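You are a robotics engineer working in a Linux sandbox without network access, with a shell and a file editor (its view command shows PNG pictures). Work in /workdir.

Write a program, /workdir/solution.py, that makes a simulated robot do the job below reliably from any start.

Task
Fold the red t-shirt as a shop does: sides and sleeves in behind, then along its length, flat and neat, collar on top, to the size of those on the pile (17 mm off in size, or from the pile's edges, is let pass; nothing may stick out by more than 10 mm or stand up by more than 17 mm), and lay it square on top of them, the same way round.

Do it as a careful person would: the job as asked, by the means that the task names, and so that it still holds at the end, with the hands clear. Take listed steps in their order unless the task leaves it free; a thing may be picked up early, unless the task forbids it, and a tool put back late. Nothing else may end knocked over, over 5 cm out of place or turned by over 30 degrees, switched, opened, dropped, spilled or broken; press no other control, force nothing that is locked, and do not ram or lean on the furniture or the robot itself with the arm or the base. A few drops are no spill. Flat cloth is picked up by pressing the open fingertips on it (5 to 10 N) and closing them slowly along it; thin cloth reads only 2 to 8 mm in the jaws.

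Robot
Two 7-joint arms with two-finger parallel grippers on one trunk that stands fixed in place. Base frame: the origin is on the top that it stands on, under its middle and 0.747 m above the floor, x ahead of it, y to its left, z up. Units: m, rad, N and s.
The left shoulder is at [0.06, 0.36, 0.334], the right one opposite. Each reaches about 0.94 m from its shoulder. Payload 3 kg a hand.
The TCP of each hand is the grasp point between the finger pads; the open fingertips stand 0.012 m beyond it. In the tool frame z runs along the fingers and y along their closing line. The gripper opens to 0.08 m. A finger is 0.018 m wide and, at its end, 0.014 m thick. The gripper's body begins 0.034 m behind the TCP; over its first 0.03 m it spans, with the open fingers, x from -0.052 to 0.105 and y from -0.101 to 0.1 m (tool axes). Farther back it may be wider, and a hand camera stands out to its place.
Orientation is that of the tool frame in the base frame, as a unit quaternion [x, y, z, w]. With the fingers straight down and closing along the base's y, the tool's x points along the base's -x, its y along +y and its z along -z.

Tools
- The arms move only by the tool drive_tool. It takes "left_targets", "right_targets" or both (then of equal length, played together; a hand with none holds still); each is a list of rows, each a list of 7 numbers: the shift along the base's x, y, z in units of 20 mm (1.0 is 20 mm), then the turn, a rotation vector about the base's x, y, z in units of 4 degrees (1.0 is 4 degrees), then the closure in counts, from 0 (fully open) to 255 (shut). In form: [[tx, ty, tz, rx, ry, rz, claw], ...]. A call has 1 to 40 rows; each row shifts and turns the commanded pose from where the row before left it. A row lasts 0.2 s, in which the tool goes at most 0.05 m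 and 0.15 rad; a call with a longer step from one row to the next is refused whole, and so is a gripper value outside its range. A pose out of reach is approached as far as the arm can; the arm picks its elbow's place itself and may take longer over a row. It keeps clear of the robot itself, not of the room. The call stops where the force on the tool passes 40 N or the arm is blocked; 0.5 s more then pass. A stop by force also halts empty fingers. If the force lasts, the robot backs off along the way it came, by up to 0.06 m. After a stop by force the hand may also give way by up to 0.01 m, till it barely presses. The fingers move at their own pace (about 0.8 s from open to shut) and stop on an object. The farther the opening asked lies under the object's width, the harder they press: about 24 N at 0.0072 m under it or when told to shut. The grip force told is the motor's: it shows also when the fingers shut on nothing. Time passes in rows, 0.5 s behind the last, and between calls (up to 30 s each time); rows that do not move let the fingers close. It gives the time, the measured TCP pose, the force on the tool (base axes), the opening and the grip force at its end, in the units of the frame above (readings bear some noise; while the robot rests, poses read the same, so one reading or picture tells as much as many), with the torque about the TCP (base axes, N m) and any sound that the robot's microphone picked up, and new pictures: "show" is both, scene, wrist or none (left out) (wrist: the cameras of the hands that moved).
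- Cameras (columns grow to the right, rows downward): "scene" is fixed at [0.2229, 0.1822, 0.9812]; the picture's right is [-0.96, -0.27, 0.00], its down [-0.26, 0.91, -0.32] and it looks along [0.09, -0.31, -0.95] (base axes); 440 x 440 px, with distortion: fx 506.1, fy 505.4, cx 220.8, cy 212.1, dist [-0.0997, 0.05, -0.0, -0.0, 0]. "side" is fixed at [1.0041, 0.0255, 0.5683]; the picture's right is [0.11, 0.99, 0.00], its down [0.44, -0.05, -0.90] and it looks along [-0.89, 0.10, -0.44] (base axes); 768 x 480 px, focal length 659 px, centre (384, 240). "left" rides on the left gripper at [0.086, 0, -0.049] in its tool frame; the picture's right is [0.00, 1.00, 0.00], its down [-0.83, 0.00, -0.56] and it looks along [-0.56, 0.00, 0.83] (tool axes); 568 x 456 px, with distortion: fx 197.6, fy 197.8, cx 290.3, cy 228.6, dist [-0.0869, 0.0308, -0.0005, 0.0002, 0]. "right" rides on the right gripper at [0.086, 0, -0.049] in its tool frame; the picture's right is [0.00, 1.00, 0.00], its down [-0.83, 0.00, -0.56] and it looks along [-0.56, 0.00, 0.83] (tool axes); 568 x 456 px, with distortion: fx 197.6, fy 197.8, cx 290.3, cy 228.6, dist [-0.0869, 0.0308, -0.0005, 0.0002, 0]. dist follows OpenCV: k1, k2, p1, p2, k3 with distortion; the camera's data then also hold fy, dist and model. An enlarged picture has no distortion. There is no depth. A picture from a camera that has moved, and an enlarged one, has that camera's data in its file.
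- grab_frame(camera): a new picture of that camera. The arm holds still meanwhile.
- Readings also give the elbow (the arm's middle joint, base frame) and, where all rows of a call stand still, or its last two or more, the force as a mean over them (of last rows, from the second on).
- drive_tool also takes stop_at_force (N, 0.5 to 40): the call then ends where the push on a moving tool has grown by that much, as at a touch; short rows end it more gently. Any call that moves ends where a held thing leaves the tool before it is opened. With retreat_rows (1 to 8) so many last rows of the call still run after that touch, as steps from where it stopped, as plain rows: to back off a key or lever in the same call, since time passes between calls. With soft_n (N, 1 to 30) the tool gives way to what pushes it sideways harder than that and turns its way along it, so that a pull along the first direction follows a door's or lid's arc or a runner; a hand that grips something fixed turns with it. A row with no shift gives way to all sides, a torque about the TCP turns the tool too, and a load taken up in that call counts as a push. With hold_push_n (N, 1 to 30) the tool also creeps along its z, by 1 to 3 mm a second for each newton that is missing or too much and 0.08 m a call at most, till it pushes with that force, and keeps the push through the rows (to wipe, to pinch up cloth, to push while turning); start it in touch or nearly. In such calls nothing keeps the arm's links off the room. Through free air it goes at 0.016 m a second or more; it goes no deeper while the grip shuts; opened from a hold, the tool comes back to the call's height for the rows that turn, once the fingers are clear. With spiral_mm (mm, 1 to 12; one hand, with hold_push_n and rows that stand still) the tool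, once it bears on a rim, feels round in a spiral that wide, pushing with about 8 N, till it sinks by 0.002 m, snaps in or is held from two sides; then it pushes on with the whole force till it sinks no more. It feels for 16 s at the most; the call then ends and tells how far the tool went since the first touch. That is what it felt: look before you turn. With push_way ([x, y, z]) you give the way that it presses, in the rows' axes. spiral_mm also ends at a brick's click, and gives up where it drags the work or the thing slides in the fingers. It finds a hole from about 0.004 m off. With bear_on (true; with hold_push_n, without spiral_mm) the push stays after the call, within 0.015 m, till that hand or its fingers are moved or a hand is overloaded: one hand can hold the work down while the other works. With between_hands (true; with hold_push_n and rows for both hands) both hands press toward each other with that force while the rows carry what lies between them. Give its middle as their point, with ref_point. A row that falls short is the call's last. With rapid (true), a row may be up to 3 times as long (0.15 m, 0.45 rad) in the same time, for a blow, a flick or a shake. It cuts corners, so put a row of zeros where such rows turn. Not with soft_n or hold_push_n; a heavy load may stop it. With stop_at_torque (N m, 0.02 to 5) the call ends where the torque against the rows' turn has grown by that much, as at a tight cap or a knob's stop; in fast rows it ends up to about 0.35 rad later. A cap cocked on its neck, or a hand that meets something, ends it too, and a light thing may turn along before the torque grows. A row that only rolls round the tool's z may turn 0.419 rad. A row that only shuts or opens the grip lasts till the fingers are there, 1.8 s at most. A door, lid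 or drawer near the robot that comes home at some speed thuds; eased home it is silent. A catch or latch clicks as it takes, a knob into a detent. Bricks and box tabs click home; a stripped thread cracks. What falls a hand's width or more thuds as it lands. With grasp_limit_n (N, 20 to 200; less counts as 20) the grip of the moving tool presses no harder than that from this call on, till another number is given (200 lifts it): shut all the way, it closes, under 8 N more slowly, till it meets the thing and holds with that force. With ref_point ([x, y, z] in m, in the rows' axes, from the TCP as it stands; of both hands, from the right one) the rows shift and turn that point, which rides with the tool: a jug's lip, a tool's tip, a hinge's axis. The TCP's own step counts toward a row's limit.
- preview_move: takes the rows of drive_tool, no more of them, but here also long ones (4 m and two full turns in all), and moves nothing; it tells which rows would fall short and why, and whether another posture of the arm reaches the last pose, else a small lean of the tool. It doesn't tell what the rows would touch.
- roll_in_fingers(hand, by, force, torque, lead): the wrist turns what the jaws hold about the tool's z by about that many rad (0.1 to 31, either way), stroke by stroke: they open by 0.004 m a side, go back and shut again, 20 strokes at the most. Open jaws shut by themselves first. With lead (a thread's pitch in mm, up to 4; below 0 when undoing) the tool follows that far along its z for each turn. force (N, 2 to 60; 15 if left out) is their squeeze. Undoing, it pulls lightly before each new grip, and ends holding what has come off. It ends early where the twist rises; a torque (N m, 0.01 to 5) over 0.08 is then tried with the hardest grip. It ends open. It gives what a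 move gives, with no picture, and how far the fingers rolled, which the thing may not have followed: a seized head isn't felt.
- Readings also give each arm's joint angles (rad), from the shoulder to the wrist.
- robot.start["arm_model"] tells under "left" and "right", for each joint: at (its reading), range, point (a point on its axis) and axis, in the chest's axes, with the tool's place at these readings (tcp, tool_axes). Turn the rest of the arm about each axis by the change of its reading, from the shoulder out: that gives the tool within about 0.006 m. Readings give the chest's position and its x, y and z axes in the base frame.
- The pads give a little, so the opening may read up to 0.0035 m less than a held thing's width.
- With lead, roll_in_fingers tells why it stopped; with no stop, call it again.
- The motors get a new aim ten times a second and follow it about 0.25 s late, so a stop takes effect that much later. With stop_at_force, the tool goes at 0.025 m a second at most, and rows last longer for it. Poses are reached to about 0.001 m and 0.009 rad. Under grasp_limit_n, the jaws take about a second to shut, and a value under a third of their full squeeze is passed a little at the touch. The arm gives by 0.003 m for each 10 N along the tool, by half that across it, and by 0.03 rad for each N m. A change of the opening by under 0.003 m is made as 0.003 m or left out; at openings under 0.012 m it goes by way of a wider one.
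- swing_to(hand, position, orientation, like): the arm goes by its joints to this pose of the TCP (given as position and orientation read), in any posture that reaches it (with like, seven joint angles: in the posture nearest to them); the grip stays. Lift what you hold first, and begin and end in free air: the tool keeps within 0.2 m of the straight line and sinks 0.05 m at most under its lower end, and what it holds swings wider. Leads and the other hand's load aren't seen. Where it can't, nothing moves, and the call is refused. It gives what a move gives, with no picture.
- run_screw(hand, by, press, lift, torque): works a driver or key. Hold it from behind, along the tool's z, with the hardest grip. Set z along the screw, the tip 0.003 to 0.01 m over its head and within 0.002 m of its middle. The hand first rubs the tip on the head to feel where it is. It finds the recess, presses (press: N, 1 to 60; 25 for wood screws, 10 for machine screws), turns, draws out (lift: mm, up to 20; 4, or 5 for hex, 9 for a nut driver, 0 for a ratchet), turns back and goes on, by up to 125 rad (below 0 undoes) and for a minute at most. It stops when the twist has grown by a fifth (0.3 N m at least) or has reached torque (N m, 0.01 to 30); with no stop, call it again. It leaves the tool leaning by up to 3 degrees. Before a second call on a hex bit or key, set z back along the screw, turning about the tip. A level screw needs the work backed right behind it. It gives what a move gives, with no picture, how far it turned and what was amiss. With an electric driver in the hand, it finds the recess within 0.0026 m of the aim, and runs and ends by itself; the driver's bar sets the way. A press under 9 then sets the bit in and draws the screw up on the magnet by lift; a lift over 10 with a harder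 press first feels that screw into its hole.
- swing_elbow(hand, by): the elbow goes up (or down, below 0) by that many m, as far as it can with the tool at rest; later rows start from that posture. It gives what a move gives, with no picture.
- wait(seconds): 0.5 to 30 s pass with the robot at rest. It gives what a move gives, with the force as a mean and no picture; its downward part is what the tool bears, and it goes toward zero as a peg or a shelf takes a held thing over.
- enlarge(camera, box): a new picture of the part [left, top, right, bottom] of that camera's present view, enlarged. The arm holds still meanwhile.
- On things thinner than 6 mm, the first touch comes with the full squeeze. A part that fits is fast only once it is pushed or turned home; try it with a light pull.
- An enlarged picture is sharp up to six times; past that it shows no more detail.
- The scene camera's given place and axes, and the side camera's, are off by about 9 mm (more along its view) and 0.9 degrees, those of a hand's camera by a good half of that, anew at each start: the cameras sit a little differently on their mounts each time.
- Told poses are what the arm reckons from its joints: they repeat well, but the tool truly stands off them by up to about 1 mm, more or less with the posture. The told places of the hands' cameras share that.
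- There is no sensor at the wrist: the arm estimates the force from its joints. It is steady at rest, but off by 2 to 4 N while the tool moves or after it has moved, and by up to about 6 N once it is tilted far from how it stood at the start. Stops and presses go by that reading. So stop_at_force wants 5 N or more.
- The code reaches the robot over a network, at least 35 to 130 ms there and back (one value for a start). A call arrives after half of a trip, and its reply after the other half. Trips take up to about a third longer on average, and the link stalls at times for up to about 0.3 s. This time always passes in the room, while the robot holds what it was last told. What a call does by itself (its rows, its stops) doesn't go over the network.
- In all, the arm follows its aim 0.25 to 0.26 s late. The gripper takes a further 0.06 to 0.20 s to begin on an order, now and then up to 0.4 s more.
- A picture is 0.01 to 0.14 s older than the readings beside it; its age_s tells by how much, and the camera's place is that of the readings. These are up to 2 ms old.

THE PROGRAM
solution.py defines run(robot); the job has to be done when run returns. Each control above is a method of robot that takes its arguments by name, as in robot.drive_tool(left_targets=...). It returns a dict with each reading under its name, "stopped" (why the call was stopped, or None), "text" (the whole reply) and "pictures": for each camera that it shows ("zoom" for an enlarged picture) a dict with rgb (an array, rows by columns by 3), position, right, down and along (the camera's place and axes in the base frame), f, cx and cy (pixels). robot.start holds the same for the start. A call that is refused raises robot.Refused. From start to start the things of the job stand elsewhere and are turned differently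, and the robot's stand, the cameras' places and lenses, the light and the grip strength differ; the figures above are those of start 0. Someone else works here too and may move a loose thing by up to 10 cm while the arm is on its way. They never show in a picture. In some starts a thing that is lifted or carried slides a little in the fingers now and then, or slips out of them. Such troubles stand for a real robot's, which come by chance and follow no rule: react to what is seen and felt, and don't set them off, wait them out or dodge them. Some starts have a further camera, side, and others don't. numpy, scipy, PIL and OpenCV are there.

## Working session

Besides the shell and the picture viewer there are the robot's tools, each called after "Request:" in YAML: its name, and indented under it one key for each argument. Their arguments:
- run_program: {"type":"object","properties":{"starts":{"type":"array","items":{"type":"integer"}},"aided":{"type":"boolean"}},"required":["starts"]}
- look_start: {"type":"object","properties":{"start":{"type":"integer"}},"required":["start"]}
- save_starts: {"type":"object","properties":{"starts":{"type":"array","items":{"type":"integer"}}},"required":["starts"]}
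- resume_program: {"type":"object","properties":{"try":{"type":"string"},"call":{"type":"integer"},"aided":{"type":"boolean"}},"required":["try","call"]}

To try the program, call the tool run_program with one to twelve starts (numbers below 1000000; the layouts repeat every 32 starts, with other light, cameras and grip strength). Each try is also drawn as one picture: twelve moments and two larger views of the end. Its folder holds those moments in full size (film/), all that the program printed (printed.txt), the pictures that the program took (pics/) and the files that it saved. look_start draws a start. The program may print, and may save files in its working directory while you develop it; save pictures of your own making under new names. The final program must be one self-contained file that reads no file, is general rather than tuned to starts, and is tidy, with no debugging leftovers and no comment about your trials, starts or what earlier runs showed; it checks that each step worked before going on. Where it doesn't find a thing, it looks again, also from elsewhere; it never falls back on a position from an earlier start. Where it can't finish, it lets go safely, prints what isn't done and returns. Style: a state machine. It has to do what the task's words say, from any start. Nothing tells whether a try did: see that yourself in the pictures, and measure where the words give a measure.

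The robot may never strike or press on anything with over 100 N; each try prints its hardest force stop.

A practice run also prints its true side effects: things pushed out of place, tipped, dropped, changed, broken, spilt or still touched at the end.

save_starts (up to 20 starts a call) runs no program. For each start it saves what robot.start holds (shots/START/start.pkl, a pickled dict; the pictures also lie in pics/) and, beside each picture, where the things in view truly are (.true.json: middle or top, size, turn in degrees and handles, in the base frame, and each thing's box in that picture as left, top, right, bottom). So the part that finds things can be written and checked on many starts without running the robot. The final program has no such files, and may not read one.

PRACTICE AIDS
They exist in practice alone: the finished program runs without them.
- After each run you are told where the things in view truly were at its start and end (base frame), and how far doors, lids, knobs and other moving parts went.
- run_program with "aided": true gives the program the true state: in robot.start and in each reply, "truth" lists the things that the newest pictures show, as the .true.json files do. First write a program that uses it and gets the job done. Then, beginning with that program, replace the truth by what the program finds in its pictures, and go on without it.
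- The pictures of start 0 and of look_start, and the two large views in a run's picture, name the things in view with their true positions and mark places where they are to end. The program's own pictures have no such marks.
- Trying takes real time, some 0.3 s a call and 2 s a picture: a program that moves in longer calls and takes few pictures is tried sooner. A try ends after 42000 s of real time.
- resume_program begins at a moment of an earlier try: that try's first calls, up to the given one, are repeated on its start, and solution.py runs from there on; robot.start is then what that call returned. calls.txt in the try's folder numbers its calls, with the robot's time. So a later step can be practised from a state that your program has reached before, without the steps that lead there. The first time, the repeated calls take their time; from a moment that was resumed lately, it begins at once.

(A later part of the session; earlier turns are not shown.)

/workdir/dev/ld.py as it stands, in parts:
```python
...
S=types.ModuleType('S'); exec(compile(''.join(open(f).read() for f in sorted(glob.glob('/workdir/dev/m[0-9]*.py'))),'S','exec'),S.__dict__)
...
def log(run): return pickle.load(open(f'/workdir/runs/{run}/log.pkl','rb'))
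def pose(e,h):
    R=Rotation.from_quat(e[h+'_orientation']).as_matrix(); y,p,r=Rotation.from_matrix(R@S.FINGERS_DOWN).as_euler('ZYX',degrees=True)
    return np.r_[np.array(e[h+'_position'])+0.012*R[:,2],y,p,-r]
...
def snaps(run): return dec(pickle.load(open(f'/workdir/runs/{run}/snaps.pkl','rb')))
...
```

```bash
cd /workdir/dev; cat m30_sight.py
```

```text
def tones(rgb, ground):
    """The colours in units of the table top's, which is the bright part of the given cells."""
    values = rgb[ground].astype(np.float32)
    white = np.median(values[values[:, 1] >= np.percentile(values[:, 1], 80)], axis=0)
    return np.moveaxis((cv2.GaussianBlur(rgb.astype(np.float32), (0, 0), 0.7) + 3) / (white + 3), 2, 0)


def is_red(red, green, blue):
    return (red > 1.32 * green) & (red > 1.28 * blue) & (green * green < 1.3 * red * blue)


def is_blue(red, green, blue):
    return (blue > 1.35 * red) & (blue > 1.16 * green)


def is_red_or_blue(*tone):
    return is_red(*tone) | is_blue(*tone)


def largest_patch(mask):
    """The largest connected part of a mask, with its holes filled."""
    mask = cv2.morphologyEx(mask.astype(np.uint8), cv2.MORPH_OPEN, np.ones((3, 3), np.uint8))
    contours = cv2.findContours(mask, cv2.RETR_EXTERNAL, cv2.CHAIN_APPROX_SIMPLE)[0]
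    patch = np.zeros_like(mask)
    if contours:
        cv2.drawContours(patch, [max(contours, key=cv2.contourArea)], 0, 1, -1)
    return patch > 0


# ----------------------------------------------------------------------------------------------
# Shapes
#
# A place on a shirt is two numbers: how far up from the hem, and how far to the left of the middle.
# ----------------------------------------------------------------------------------------------

BODY, SHOULDER, LENGTH = 0.156, 0.419, 0.436
SLEEVE_TIP = np.array([0.33, 0.248])
HALF_SHIRT = np.array([[0, BODY], [0.253, BODY], [0.25, 0.199], SLEEVE_TIP, [0.384, 0.16], [0.421, 0.07],
                       [LENGTH, 0.054], [0.425, 0.03]])
PACKET = np.array([0.22, 0.18])


def pattern(right=-1.0, left=1.0, bottom=0.0):
    """Points evenly spread round a t-shirt that is cut off at these lines."""
    corners = np.vstack([HALF_SHIRT, HALF_SHIRT[::-1] * [1, -1]])
    for column, bound, sign in ((1, right, 1), (1, left, -1), (0, bottom, 1)):
        kept = []
        for a, b in zip(corners, np.roll(corners, -1, axis=0)):
            in_a, in_b = sign * (a[column] - bound), sign * (b[column] - bound)
            kept += [a] if in_a >= 0 else []
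            kept += [a + (b - a) * in_a / (in_a - in_b)] if in_a * in_b < 0 else []
        corners = np.array(kept)
    corners = np.vstack([corners, corners[:1]])
    run = np.r_[0, np.cumsum(np.linalg.norm(np.diff(corners, axis=0), axis=1))]
    marks = np.arange(0, run[-1], 0.006)
    return np.c_[np.interp(marks, run, corners[:, 0]), np.interp(marks, run, corners[:, 1])]


def packet_pattern(size=PACKET):
    """Points round a folded t-shirt, counted from the middle of its fold."""
    return pattern(-size[1] / 2, size[1] / 2, LENGTH - size[0]) - [LENGTH - size[0], 0]


class Frame:
    """A shirt's own axes on the table: the origin, the heading from hem to collar, and the scales."""

    def __init__(self, origin, angle, scale=(1.0, 1.0)):
        self.origin, self.angle, self.scale = np.array(origin, float), float(angle), np.array(scale, float)
        self.axes = np.array([direction(angle), direction(angle + 90)])

    def place(self, own):
        return self.origin + (np.asarray(own, float) * self.scale) @ self.axes

    def own(self, xy):
        return (np.asarray(xy, float)[..., :2] - self.origin) @ self.axes.T / self.scale

    def toward(self, goal, share, pivot):
        """The frame so far on the way to another, with this place of its own going straight."""
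        turned = Frame((1 - share) * self.place(pivot) + share * goal.place(pivot),
                       self.angle + share * wrap(goal.angle - self.angle))
        return Frame(turned.place(-pivot), turned.angle)


class Outline:
    """A patch of one colour on a level plane, as far as all the pictures agree on it."""

    def __init__(self, pictures, colour, height, table, grid):
        self.grid, self.height = grid, height
        on_table = table.covers(grid.xy)
        self.seen, coloured, ruled_out = np.zeros((3, *grid.shape), bool)
        for picture in pictures:
            rgb, seen = grid.flatten(picture, height)
            seen &= on_table & picture.unhidden(np.dstack([grid.xy, np.full(grid.shape, height)]))
            if seen.any():
                mask = seen & colour(*tones(rgb, seen))
                coloured |= mask
                ruled_out |= seen & ~ndimage.binary_fill_holes(mask)
                self.seen |= seen
        self.mask = largest_patch(self.seen & ~ruled_out)
        self.area = self.mask.sum() * grid.cell ** 2
        self.printed = (self.mask & ~coloured).sum() * grid.cell ** 2
        self.points = grid.xy[self.mask]
        self.middle = self.points.mean(axis=0) if self.area else None
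        inside, outside, self.in_view, self.plain = (
            grid.cell * (cv2.distanceTransform(m.astype(np.uint8), cv2.DIST_L2, 5) - 0.5)
            for m in (self.mask | ~self.seen, ~self.mask, self.seen, self.mask & coloured))
        self.depths = np.where(self.mask, inside, -outside)

    def depth(self, xy):
        """How far inside the patch these places are."""
        return self.grid.sample(self.depths, xy, -0.1)

    def shows(self, xy):
        return self.grid.sample(self.in_view, xy) > 0.006

    def agreement(self, xy, within=0.007):
        """For each of these places, how well it lies on the outline, from 0 to 1; unseen ones count a half."""
        return np.where(self.shows(xy), np.exp(-(self.depth(xy) / within) ** 2), 0.5)

    def refine(self, frame, points):
        """The frame near this one in which the points lie best on the outline."""
        middle = points.mean(axis=0)

        def framed(x):
            trial = Frame((0, 0), frame.angle + 300 * x[2], frame.scale * (1 + 5 * x[3:]))
            return Frame(frame.place(middle) + x[:2] - trial.place(middle), trial.angle, trial.scale)

        def gaps(x):
            trial = framed(x)
            xy = trial.place(points)
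            return np.r_[self.depth(xy) * self.shows(xy), np.repeat(0.015 * (trial.scale - 1), 8)]

        x = np.zeros(5)
        for softness in (0.01, 0.003):
            x = optimize.least_squares(gaps, x, loss="cauchy", f_scale=softness, x_scale=0.01, max_nfev=15).x
        return framed(x)

    def fit(self, points, angles=range(0, 360, 4)):
        """The frame in which a pattern lies best on the outline, going by its lower edge."""
        angles, cells, bottom = np.array(angles, float), self.points[::5], points[:, 0].min()
        low = points[points[:, 0] < bottom + 0.05, 1]
        frames = []
        for angle in angles:
            own = Frame((0, 0), angle).own(cells)
            edge = np.percentile(own[:, 0], 2) - 0.006
            across = np.percentile(own[own[:, 0] < edge + 0.05, 1], [2, 98]).mean()
            frames.append(Frame(Frame((0, 0), angle).place([edge - bottom, across - (low.min() + low.max()) / 2]), angle))
        scores = np.array([self.agreement(f.place(points), 0.014).mean() for f in frames])
        best = []
        while len(best) < 4 and scores.max() > 0:
            best.append(self.refine(frames[scores.argmax()], points))
            scores[np.abs(wrap(angles - angles[scores.argmax()])) < 25] = 0
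        return max(best, key=lambda f: self.agreement(f.place(points), 0.005).mean() - np.abs(f.scale - 1).sum())

    def hem(self):
        """The frame of a t-shirt whose hem lies flat on the robot's side of the patch; None if there is no such hem."""
        points = pattern()[pattern()[:, 0] < 0.06]
        frame = self.fit(points, range(-60, 61, 4))
        agreement, parts = self.agreement(frame.place(points), 0.01), np.sign(points[:, 1]) * (points[:, 0] > 0.004)
        fits = all(agreement[parts == part].mean() > 0.8 for part in (-1, 0, 1)) and abs(frame.scale[1] - 1) < 0.08
        return Frame(frame.origin, frame.angle) if fits else None

    def hull(self):
        return cv2.convexHull(self.points.astype(np.float32))[:, 0]

    def tip(self, place, inset):
        """A place to pinch the corner near this place, and the heading in which that corner points."""
        near = self.points[np.linalg.norm(self.points - place, axis=1) < 0.04]
        outward = unit(place - near.mean(axis=0))
        return place - inset * outward, heading(outward)

    def edge(self, frame, axis, side, first, last):
        """The frame's own places on the edge that faces along one of its axes, from first to last on the other."""
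        own = frame.own(self.points)
        slices = [own[np.abs(own[:, 1 - axis] - mark) < 0.003] for mark in np.arange(first, last, 0.006)]
        places = np.reshape([cells[np.argmax(side * cells[:, axis])] for cells in slices if len(cells)], (-1, 2))
        return places[self.shows(frame.place(places))]

    def farthest(self, place):
        return self.points[np.linalg.norm(self.points - place, axis=1).argmax()]


# ----------------------------------------------------------------------------------------------
# The table and the pile
# ----------------------------------------------------------------------------------------------

# The plates under the arms: the middle of the left one, and half their size.
PLATE, PLATE_HALF = np.array([0.03, 0.36]), np.array([0.13, 0.10])
# How far under its top a folded shirt is widest.
ROUNDING = 0.009


def box_distance(offsets, half):
    beyond = np.abs(offsets) - half
    return np.linalg.norm(np.maximum(beyond, 0), axis=-1) + np.minimum(beyond.max(axis=-1), 0)


def beside_plates(xy):
    return box_distance(np.stack([xy[..., 0], np.abs(xy[..., 1])], -1) - PLATE, PLATE_HALF)


class Table:
    """The top that the robot stands on: its height, its front edge and its sides."""

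    def __init__(self, pictures):
        self.height = -0.005
        grid, slopes = Grid((-0.1, -0.9), (0.9, 0.9), 0.004), []
        for picture in pictures:
            rgb, seen = grid.flatten(picture, self.height)
            tone = cv2.GaussianBlur(np.log(rgb.astype(np.float32) + 12), (0, 0), 1.0)
            slopes.append((*np.gradient(tone, axis=(0, 1)), cv2.erode(seen.astype(np.uint8), grid.disc(0.012))))

        def nearest_edge(angles, fars, along):
            """Heading and distance of the nearest long straight edge, and how clear it is."""
            score = np.zeros((len(angles), len(fars)))
            for row, normal in zip(score, map(direction, angles)):
                cells = np.round(grid.index(fars[:, None, None] * normal + along[:, None] * perp(normal))).astype(int)
                cells = tuple(np.moveaxis(np.clip(cells, 0, np.array(grid.shape) - 1), 2, 0))
                edges = [(np.linalg.norm(dx[cells] * normal[0] + dy[cells] * normal[1], axis=-1)
                          - 2 * np.linalg.norm(dy[cells] * normal[0] - dx[cells] * normal[1], axis=-1)) * seen[cells]
                         for dx, dy, seen in slopes]
                row += np.clip(np.max(edges, axis=0) / 0.06, 0, 1).mean(axis=1)
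            profile = score.max(axis=0)
            first = int(np.argmax(profile > 0.7 * profile.max()))
            peak = first + int(np.argmax(profile[first:first + 8]))
            return angles[np.argmax(score[:, peak])], fars[peak], profile[peak]

        angle, self.far, _ = nearest_edge(np.arange(-45, 45.1), np.arange(0.24, 0.86, 0.004), np.arange(-0.42, 0.421, 0.012))
        self.normal, self.sides, self.leeway = direction(angle), [], math.inf
        for side in (1, -1):
            outward = side * perp(self.normal)
            least = PLATE * [1, side] @ outward + 0.08
            _, far, clear = nearest_edge([heading(outward)], np.arange(least + 0.03, 0.82, 0.004),
                                         -side * (self.far - np.arange(0.02, 0.3, 0.008)))
            self.sides.append((outward, far if clear > 0.6 else least))

    def inset(self, xy):
        return self.far - np.asarray(xy)[..., :2] @ self.normal

    def settle_sides(self, places):
        """Moves the sides out as far as these places, which are known to be on the top, and disregards all beyond."""
        self.sides, self.leeway = [(outward, max(far, (places @ outward).max())) for outward, far in self.sides], 0.05

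    def covers(self, xy):
        return np.all([self.inset(xy) > 0.002] + [xy @ outward < far + self.leeway for outward, far in self.sides], axis=0)


class Pile:
    """The folded shirts: the height of their top, and its frame with the origin in the middle of the fold."""

    def __init__(self, pictures, table):
        wide = Grid((-0.1, -0.85), (0.8, 0.85), 0.005)
        found = max((Outline([p], is_blue, table.height + 0.05, table, wide) for p in pictures), key=lambda o: o.area)
        if found.area < 0.02:
            raise Trouble("the pile is not in sight")
        self.middle, self.top = found.middle, table.height + 0.06
        self.measure(pictures, table)

    def outline(self, pictures, table):
        return Outline(pictures, is_blue, self.top - ROUNDING, table, Grid(self.middle - 0.25, self.middle + 0.25, 0.0015))

    def measure(self, pictures, table):
        outline, points = self.outline(pictures, table), packet_pattern()
        if outline.area < 0.02:
            raise Trouble("the pile is not in sight")
        frame = outline.fit(points)
        self.frame, self.size = Frame(frame.origin, frame.angle), PACKET * frame.scale
        self.middle, self.extent = self.frame.place([self.size[0] / 2, 0]), np.ptp(self.frame.own(outline.points), axis=0)

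    def measure_height(self, first, second, table):
        """Sets the height at which two pictures from places side by side agree."""
        middles = [self.outline([p], table).middle for p in (first, second)]
        if any(middle is None for middle in middles):
            raise Trouble("the pile is not in sight")
        base = (second.position - first.position)[:2]
        parallax = (middles[0] - middles[1]) @ base / (base @ base)
        self.top += (first.position[2] - self.top + ROUNDING) * parallax / (1 + parallax)

    def moved(self, shift):
        """The pile as it would stand after this shift."""
        pile = copy.copy(self)
        pile.frame, pile.middle = Frame(self.frame.origin + shift, self.frame.angle), self.middle + shift
        return pile

    def overhang(self, xy):
        """How far these places reach beyond the fold and the right side, and beyond the collar and the left side."""
        own = self.frame.own(xy) - [self.size[0] / 2, 0]
        return np.array([-own.min(axis=0), own.max(axis=0)]) - self.extent / 2

    def beside(self, xy):
        return box_distance(self.frame.own(xy) - [self.size[0] / 2, 0], self.size / 2 + 0.008)

    def distance(self, points):
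        return np.maximum(self.beside(points), points[..., 2] - self.top)
```

```bash
cd /workdir/dev; cat mk.py c2.py; cat x_dev.py | head -120; cat sm.sh; sed -n 1,60p ov.py; ls /workdir | head -30; ls /workdir/tries 2>/dev/null | tail -15
```

```text
"""mk.py [final] | [CONF-expr] [TRY n] [extra.py]: builds solution.py (n = Spy number of a move call with a snapshot)"""
import sys,glob,pickle,zlib,base64,os,re
os.chdir('/workdir/dev'); src=''.join(open(f).read() for f in sorted(glob.glob('m[0-9]*.py'))); a=sys.argv[1:]
if a[:1]!=['final']:
    snaps={}; extra=''.join(open(x).read() for x in a if x.endswith('.py')); a=[x for x in a if not x.endswith('.py')]
    if len(a)>2:
        d=pickle.load(open(f'../runs/{a[1]}/snaps.pkl','rb'))[int(a[2])]; snaps[d['t']]=base64.b64encode(zlib.compress(pickle.dumps(d))).decode()
        L=pickle.load(open(f'../runs/{a[1]}/log.pkl','rb')); n=len(open(f'../runs/{a[1]}/calls.txt').read().strip().split('\n')); print('resume',a[1],'at call',n-len(L)+int(a[2]),d['state'])
    src+=open('x_dev.py').read()+open('x_run.py').read()+extra+f'\nCONF=dict({a[0] if a else ""})\nSNAPS={snaps!r}\n'
open('../solution.py','w').write(src)
def views(job):
    b=job.body; p=job.bench.pile; h=job.bench.nearest_first(p.middle)[0]; r=job.bench.robot
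    note('pile',p.middle,p.frame.angle,p.size,p.top); note(r.T); n=0
    for a in (0,-45*SIDE[h],90*SIDE[h],-80*SIDE[h]):
        try: peek(job,h,at(p.middle+0.27*direction(a),p.top+0.12),p.middle,-38); shoot(job,h,at(p.middle,p.top),0.15); n+=1
        except Trouble as e: pass
        if n>1: break
def go(job):
    try: job.run()
    except Halt: note('HALT')
    if job.outline is not None and job.bench.pile.beside(job.outline.middle)<0.02 or 'back in' in job.undone: job.bench.look_at_pile(is_red); views(job)

# ---- development helpers (not part of the final program) ----
import time, pickle
class Spy:
    """logs every call"""
    def __init__(s, robot):
        s._r=robot; s.start=robot.start; s.Refused=robot.Refused; s.n=0; s.moved=0; s.t0=time.time(); s.T=None; s.log=[]
        s._see(robot.start)
    def _see(s,r):
        for t in r.get('truth') or []:
            if t['name']=='red t-shirt': s.T=t
    def __getattr__(s,name):
        f=getattr(s._r,name)
        def g(**kw):
            r=f(**kw); s.n+=1; s._see(r)
            if name in('drive_tool','swing_to'): s.moved=s.n
            e={k:v for k,v in r.items() if k not in('pictures',)}; e['call']=name; e['n']=s.n; e['kw']=kw; e['wall']=time.time()-s.t0
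            s.log.append(e); pickle.dump(s.log,open('log.pkl','wb'))
            for c,p in (r.get('pictures') or {}).items():
                d={k:v for k,v in p.items() if k!='rgb'}; d['jpg']=cv2.imencode('.jpg',p['rgb'][:,:,::-1],[cv2.IMWRITE_JPEG_QUALITY,97,cv2.IMWRITE_JPEG_SAMPLING_FACTOR,cv2.IMWRITE_JPEG_SAMPLING_FACTOR_444])[1]; d['kw']={k:v for k,v in kw.items() if 'targets' not in k}
                pickle.dump(d,open(f'p{s.n:03d}_{c}.pkl','wb'))
            if r.get('stopped') and 'as much as was asked' not in r['stopped']: note('STOP',s.n,r['stopped'])
            for x in r['text'].split('\n'):
                if 'leant' in x or 'out of reach' in x or 'sound' in x: note('TEXT',s.n,x)
            return r
        return g
_notes=[]
def note(*a):
    _notes.append(' '.join(str(np.round(x,3).tolist()) if isinstance(x,(np.ndarray,float)) else str(x) for x in a)); open('notes.txt','w').write('\n'.join(_notes)+'\n')
def rep(b,tag):
    r=b.robot; l=b.last; T=r.T
    note(f'#{r.n}',tag,'t',l['t'],'w',round(time.time()-r.t0),*[f"| {h[0]} {np.round(l[h+'_position'],3).tolist()} F{l[h+'_ft_force']} o{l[h+'_opening']}" for h in HANDS])
    if T: note('     ',T['own_corners'],T['neck'],T['lies_open'],T['top_z'])
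    return T
# sm.sh RUN: one line of states for each try
for d in /workdir/runs/$1_start*; do echo "== $(basename $d): $(grep '^#\|^END\|HALT\|CRASH' $d/notes.txt | awk '/^#/{ if($3=="inspect") printf "(%s) ",$9; else if($3!~/survey|gauge|align_cameras|make_room|check_folds|measure_pile|finish/) printf "%s:%s ",$3,substr($2,3,length($2)-3); next}{printf "%s ",$0}' | sed 's/fold_//g;s/lay_by_//g;s/_out//g')"; grep '^PRINT\|^TEXT\|Error' $d/notes.txt | sed "s,^TEXT [0-9]*,TEXT," | cut -c1-150 | uniq -c; done
"""ov.py run... : every look of these runs, rectified, with outline, truth and the following pinch"""
from ld import *
def looks(run):
    L=log(run); sn=snaps(run); out=[]
    for i,e in enumerate(L):
        if e['call']=='enlarge' and L[i-1]['call']=='enlarge' :
            k=max([k for k in sn if k<=e['n']],default=min(sn)); b=sn[k]['bench']; ps=[]
            for j in(i-1,i):
                h=L[j]['kw']['camera']; p=pic(f'/workdir/runs/{run}/p{j+1:03d}_zoom.pkl'); m=[x for x in L[:j] if h+'_orientation' in x]
                if m: p.correct(pose(m[-1],h),b['camera_shifts'][h],b['camera_turns'][h] if 'camera_turns' in b else np.zeros(3))
                ps.append(p)
            T=[t for x in L[:i+1] for t in x.get('truth') or [] if t['name']=='red t-shirt']
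            grips=[]
            for x in L[i+1:]:
                if x['call']=='enlarge': break
                hs=[h for h in S.HANDS if x['kw'].get(h+'_targets') and x['kw'][h+'_targets'][-1][6]==255]
                if hs: grips=[pose(x,h) for h in hs]; break
            out.append((e['n'],ps,b,T[-1] if T else None,grips))
    return out
def draw(ps,b,T,grips,half=None,fit=True):
    tb=b['table']; z=tb.height+0.005
    r=S.Outline(ps,S.is_red,z,tb,S.Grid(*S.WORK_AREA,0.005)); lo,hi=r.points.min(0),r.points.max(0); half=half or (hi-lo).max()/2+0.04; c=(lo+hi)/2
    o=S.Outline(ps,S.is_red,z,tb,S.Grid(lo-.05,hi+.05,0.0015)); g=S.Grid(c-half,c+half,half/300)
    p=min(ps,key=lambda p:S.norm(p.position[:2]-c)); im=g.flatten(p,z)[0].copy()
    px=lambda xy:np.int32(g.index(xy)[...,::-1]*8)
    for k in cv2.findContours(o.mask.astype(np.uint8),0,1)[0]: cv2.polylines(im,[px(o.grid.low+k[:,0,::-1]*o.grid.cell)],1,(0,255,0),1,cv2.LINE_AA,3)
    if T:
        for i,q in enumerate(T['own_corners']+[T['neck']]): cv2.circle(im,tuple(px(q[:2])),24,(0,0,255),-1,8,3)
    for P in grips:
        d=S.direction(P[3]+90)*0.018; cv2.line(im,tuple(px(P[:2]-d)),tuple(px(P[:2]+d)),(0,255,255),2,8,3)
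    im=np.ascontiguousarray(im[::-1,::-1])
    if T:
        for i,q in enumerate(T['own_corners']+[T['neck']]): cv2.putText(im,'0123N'[i],tuple(600-px(q[:2])//8+4),0,0.6,(0,0,255),2)
    return im,o
if __name__=='__main__':
    ims=[]
    for a in sys.argv[2:]:
        run,*sel=a.split(':'); ls=looks(run)
        for n,ps,b,T,grips in ([ls[int(i)] for i in sel[0].split(',') if -len(ls)<=int(i)<len(ls)] if sel else ls[1:]):
            im,o=draw(ps,b,T,grips); ims.append((im,f'{run} #{n} A{o.area:.3f}'+(f" open {T['lies_open']} top {T['top_z']-b['table'].height:.3f}" if T else '')))
    c=int(sys.argv[1]); w=min(600,1500//c); sheet(ims,c,w,w)
dev
pics
runs
shots
solution.py
start0
v
```

```bash
cd /workdir/dev; sh sm.sh 062 2>&1 | cut -c1-700 | head -60
```

```text
== 062_start101: (0.22) draw:59 gather:59 (0.23) draw:77 (0.36) spread:93 (0.68) spread:109 (0.68) hem:127 (0.79) hem:141 (0.85) spread:155 (0.59) spread:173 (0.69) hem:191 (0.93) HALT END t 320.6 w 1630 
== 062_start105: (0.22) draw:34 (0.44) spread:50 (0.62) hem:68 (0.72) hem:83 (0.71) spread:98 (0.53) spread:116 (0.53) spread:134 (0.45) spread:153 (0.48) spread:171 (0.35) HALT END t 348.4 w 1834 
== 062_start107: (0.22) draw:34 (0.43) spread:50 (0.54) hem:67 (0.78) hem:82 (0.75) hem:96 (0.76) side:111 slide:111 side:127 recover:127 side:132 recover:132 side:137 recover:137 side:142 recover:142 side:147 recover:147 HALT END t 374.2 w 1341 
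      5 PRINT fold_side: there is no move to choose from
== 062_start110: (0.22) draw:34 (0.43) spread:51 (0.49) hem:67 (0.7) hem:83 draw:83 gather:83 (0.57) hem:108 recover:119 (0.56) hem:123 (0.74) hem:137 draw:137 (0.39) spread:154 (0.35) spread:170 (0.49) HALT END t 339.2 w 1613 
      1 PRINT lay_by_hem: a move was stopped: stopped in row 5 (right hand): the force on the tool passed its limit at 52 N (the readings are from after the s
== 062_start111: (0.22) draw:34 (0.43) spread:51 (0.57) hem:69 (0.76) hem:84 (0.76) hem:98 (0.72) side:112 slide:112 side:127 slide:127 side:141 recover:154 side:158 recover:170 side:174 recover:186 side:190 recover:227 side:232 recover:237 HALT END t 563.0 w 1936 
      3 PRINT fold_side: a pinch took no cloth
      1 TEXT right hand out of reach, approached as far as the arm can: row 1 (row 1: the arm would meet the robot's body; short by 0.01 m and 0.0 rad)
     29 TEXT right hand out of reach, approached as far as the arm can: row 1 (row 1: the arm would meet the robot's body; short by 0.004 m and 0.0 rad)
      1 PRINT fold_side: a move was stopped: stopped in row 1 (left hand): the force on the tool passed its limit at 76 N (the readings are from after the sto
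      1 TEXT right hand out of reach, approached as far as the arm can: row 13 (row 13: the arm would meet the robot's body; short by 0.007 m and 0.0 rad)
      1 PRINT fold_side: not enough room for the other arm near [0.32 0.3  0.02]
== 062_start96: (0.22) draw:34 (0.45) spread:50 (0.71) spread:68 (0.72) hem:88 (0.96) side:103 side:119 length:135 slide:135 length:152 recover:165 length:169 recover:181 length:185 recover:197 length:201 recover:214 length:218 recover:231 HALT END t 352.7 w 1753 
      5 PRINT fold_length: a pinch took no cloth
```

```bash
cd /workdir/dev; python3 ov.py 3 062_start96:3,4,5,6,7,9 && echo ok
```

```text
ok
```

View /workdir/v/a.png

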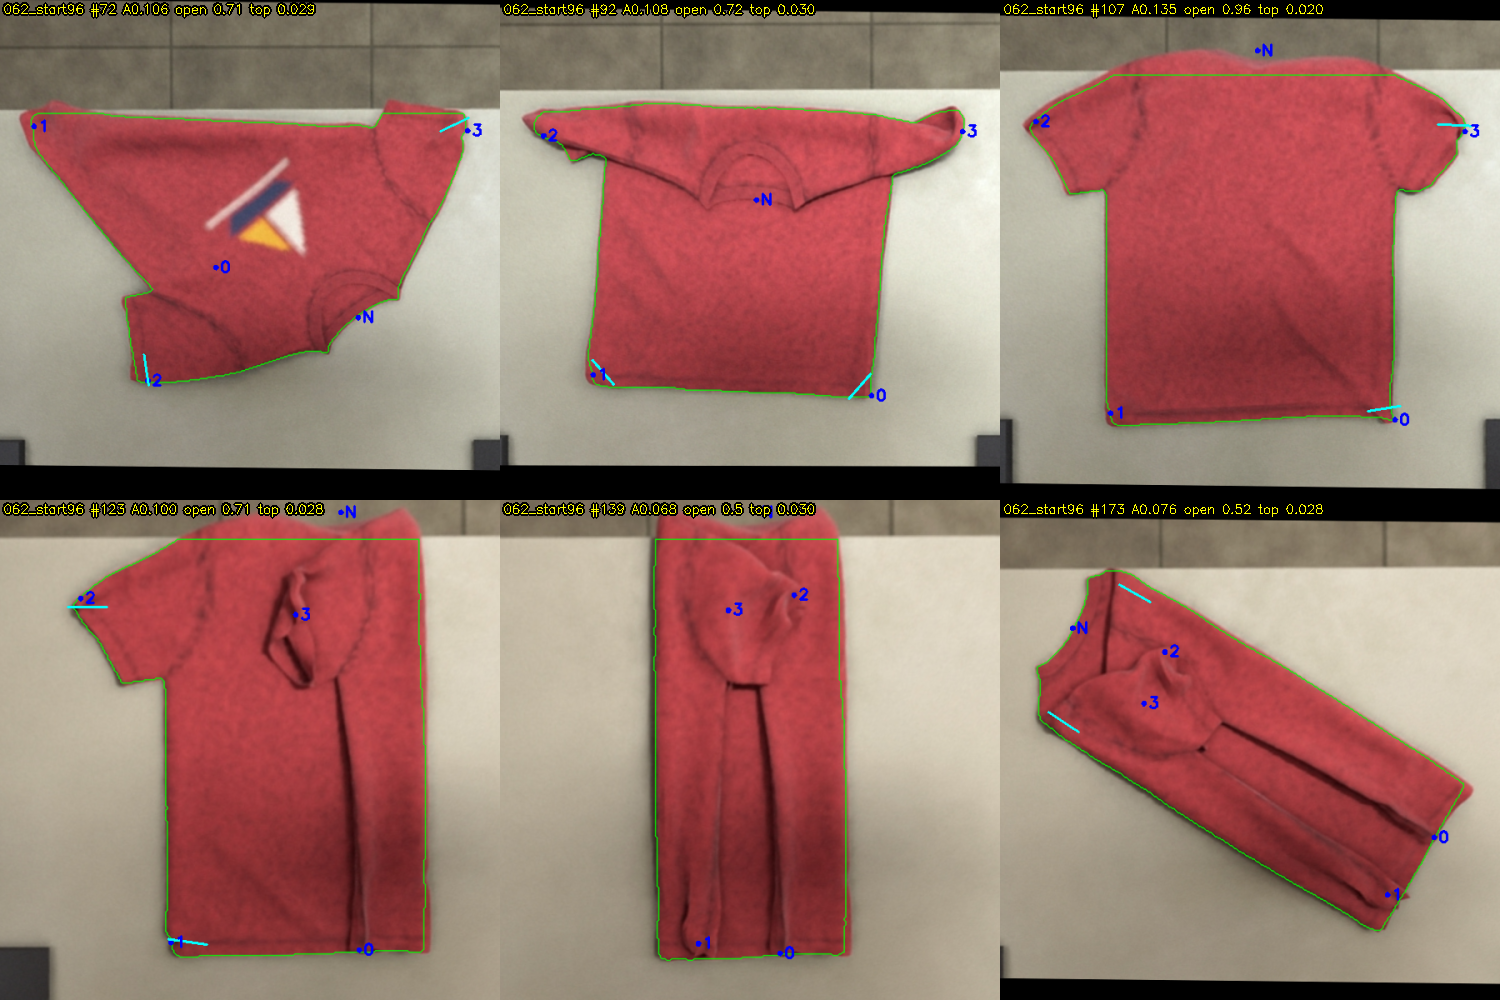

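```bash
cd /workdir/dev; cat > t1.py <<'E'
from ld import *
run=sys.argv[1]; L=log(run); a,b=map(int,sys.argv[2:4]); sn=snaps(run); tb=sn[max(sn)]['bench']['table']; print('table',tb.height)
for e in L[a-1:b]:
    if e['call']!='drive_tool': continue
    s=f"{e['n']} t{e['t']:.1f}"
    for h in S.HANDS:
        if e['kw'].get(h+'_targets'):
            P=pose(e,h); s+=f" | {h[0]} n{len(e['kw'][h+'_targets'])} {np.round(P[:2],3)} z{P[2]-tb.height:.4f} {np.round(P[3:]).astype(int)} F{e[h+'_ft_force']} o{e[h+'_opening']}"
    print(s)
E
python3 t1.py 062_start96 153 182; python3 ps.py 2>&1 | head -3; cat ps.py; cat pr.py
```

```text
table -0.0070149317176078
157 t237.0 | l n10 [0.387 0.2  ] z0.0900 [-34  -1  -1] F[-1.5, 0.0, 0.4] o0.0204 | r n10 [0.516 0.128] z0.0898 [-27  31   1] F[0.0, -1.1, 1.1] o0.0199
160 t239.1 | l n6 [0.387 0.2  ] z0.0104 [-34  -1  -1] F[-0.9, 0.1, 0.9] o0.0265 | r n6 [0.516 0.128] z0.0143 [-26  31   1] F[0.2, -0.5, 1.3] o0.026
161 t239.9 | l n1 [0.388 0.2  ] z0.0085 [-34  -2  -1] F[1.0, 0.3, 1.8] o0.0265 | r n1 [0.516 0.128] z0.0118 [-26  31   1] F[-0.3, -1.6, 0.8] o0.0258
162 t240.8 | l n1 [0.388 0.2  ] z0.0058 [-34  -2  -1] F[0.0, 1.0, 2.4] o0.0265 | r n1 [0.517 0.128] z0.0099 [-26  31   1] F[0.2, -1.1, 1.9] o0.0258
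163 t241.6 | l n1 [0.388 0.2  ] z0.0045 [-34  -1  -1] F[-0.9, 1.4, 2.8] o0.0262 | r n1 [0.517 0.128] z0.0086 [-26  31   1] F[0.4, -1.3, 5.0] o0.026
164 t242.8 | l n1 [0.388 0.199] z0.0046 [-34  -2  -1] F[-0.5, -0.9, 2.3] o0.0166
165 t254.4 | l n5 [0.387 0.2  ] z0.0129 [-34  -1  -1] F[0.0, -0.9, -2.2] o0.0048 | r n5 [0.517 0.128] z0.0173 [-27  31   1] F[0.7, -1.3, -1.4] o0.0
166 t255.6 | l n1 [0.387 0.2  ] z0.0129 [-34  -1  -1] F[0.0, -0.9, -2.2] o0.0399 | r n1 [0.517 0.128] z0.0173 [-27  31   1] F[0.8, -1.3, -1.2] o0.0399
167 t257.4 | r n5 [0.553 0.108] z0.2004 [-27   0   0] F[0.4, -0.3, -1.0] o0.0399
168 t259.1 | l n5 [0.352 0.219] z0.2002 [-15   5  -1] F[0.3, -0.2, -1.8] o0.0399
169 t261.5 | l n8 [0.42 0.2 ] z0.3774 [ 0 17  0] F[0.1, 1.4, -1.4] o0.0399 | r n8 [ 0.42 -0.2 ] z0.3772 [ 0 18  0] F[0.3, -1.0, 1.3] o0.0399
174 t265.8 | l n10 [0.386 0.201] z0.0901 [-33  -2  -1] F[-0.7, 0.1, -1.5] o0.0399 | r n10 [0.516 0.128] z0.0904 [-29  31   1] F[1.1, -0.3, -1.4] o0.0399
177 t267.9 | l n6 [0.386 0.2  ] z0.0102 [-33  -2  -1] F[0.0, 0.2, 1.3] o0.0258 | r n6 [0.515 0.128] z0.0153 [-29  31   1] F[0.2, 0.6, 0.5] o0.026
178 t269.5 | l n1 [0.386 0.201] z0.0078 [-33  -2  -1] F[-0.6, 0.5, 1.0] o0.0258 | r n1 [0.515 0.128] z0.0115 [-29  31   1] F[0.7, 0.3, 0.8] o0.026
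179 t270.3 | l n1 [0.386 0.201] z0.0058 [-33  -2  -1] F[0.6, -0.1, 2.7] o0.0258 | r n1 [0.516 0.129] z0.0102 [-29  31   1] F[0.6, -0.9, 0.6] o0.026
180 t271.1 | l n1 [0.387 0.2  ] z0.0042 [-33  -2  -1] F[-1.1, -0.1, 8.2] o0.0258 | r n1 [0.516 0.129] z0.0089 [-29  31   1] F[-0.3, -0.9, 4.5] o0.0258
181 t278.5 | l n5 [0.385 0.2  ] z0.0127 [-33  -1  -1] F[-1.0, 0.6, -3.6] o0.0046 | r n5 [0.515 0.128] z0.0173 [-29  31   1] F[0.2, -0.4, -0.7] o0.0
182 t279.7 | l n1 [0.386 0.201] z0.0133 [-33  -1  -1] F[-0.3, 0.7, -2.5] o0.0397 | r n1 [0.515 0.128] z0.0171 [-30  32   1] F[0.2, 0.5, -0.6] o0.0399
Traceback (most recent call last):
  File "/workdir/dev/ps.py", line 3, in <module>
    run=sys.argv[1]; c=int(sys.argv[2]); ns=[]
"""ps.py run cols n...: these pictures"""
from ld import *
run=sys.argv[1]; c=int(sys.argv[2]); ns=[]
for a in sys.argv[3:]: lo,*hi=a.split('-'); ns+=range(int(lo),int((hi or [lo])[0])+1)
fs=[f for n in ns for f in glob.glob(f'../runs/{run}/p{n:03d}_*.pkl')]
up=lambda d:d['rgb'][::-1,::-1] if d['down'][2]>0.05 else d['rgb']
sheet([(up(raw(f)),f.split('/')[-1][1:6]) for f in fs],c,1500//c,int(1500//c*0.8))
"""pr.py glob...: every pinch press"""
from ld import *
rows=[]
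for d in [d for a in sys.argv[1:] for d in sorted(glob.glob(f'../runs/{a}'))]:
    run=d.split('/')[-1]
    try: L=log(run); sn=snaps(run); z=sn[max(sn)]['bench']['table'].height
    except Exception: continue
    for i,e in enumerate(L):
        for h in S.HANDS:
            r=e['kw'].get(h+'_targets')
            if r and r[-1][6]==255 and r[0][6]<255 and i>2 and h+'_orientation' in L[i-1]:
                x=L[i-1]; P=pose(x,h); st=sn[max([k for k in sn if k<=e['n']],default=min(sn))]['state']; q=x[h+'_joint angles']
                s=e.get('stopped') or ''
                rows.append((round(S.norm(P[:2]-[.06,.36*S.SIDE[h]]),2),f"{run[:3]}/{run[9:]}{h[0]} p{P[4]:.0f} q4 {q[3]:.1f} q6 {q[5]:.1f} z{1000*(P[2]-z-S.tip_rise(P[4])):.1f} F{x[h+'_ft_force'][2]:.0f} o{1000*e[h+'_opening']:.1f}"+(' STOP'+s.split(' at ')[1][:3] if 'limit' in s and h in s else '')))
rows.sort(); n=(len(rows)+2)//3
for i in range(n): print(*[f'{r[0]:.2f} {r[1]:50s}' for r in rows[i::n]])
```

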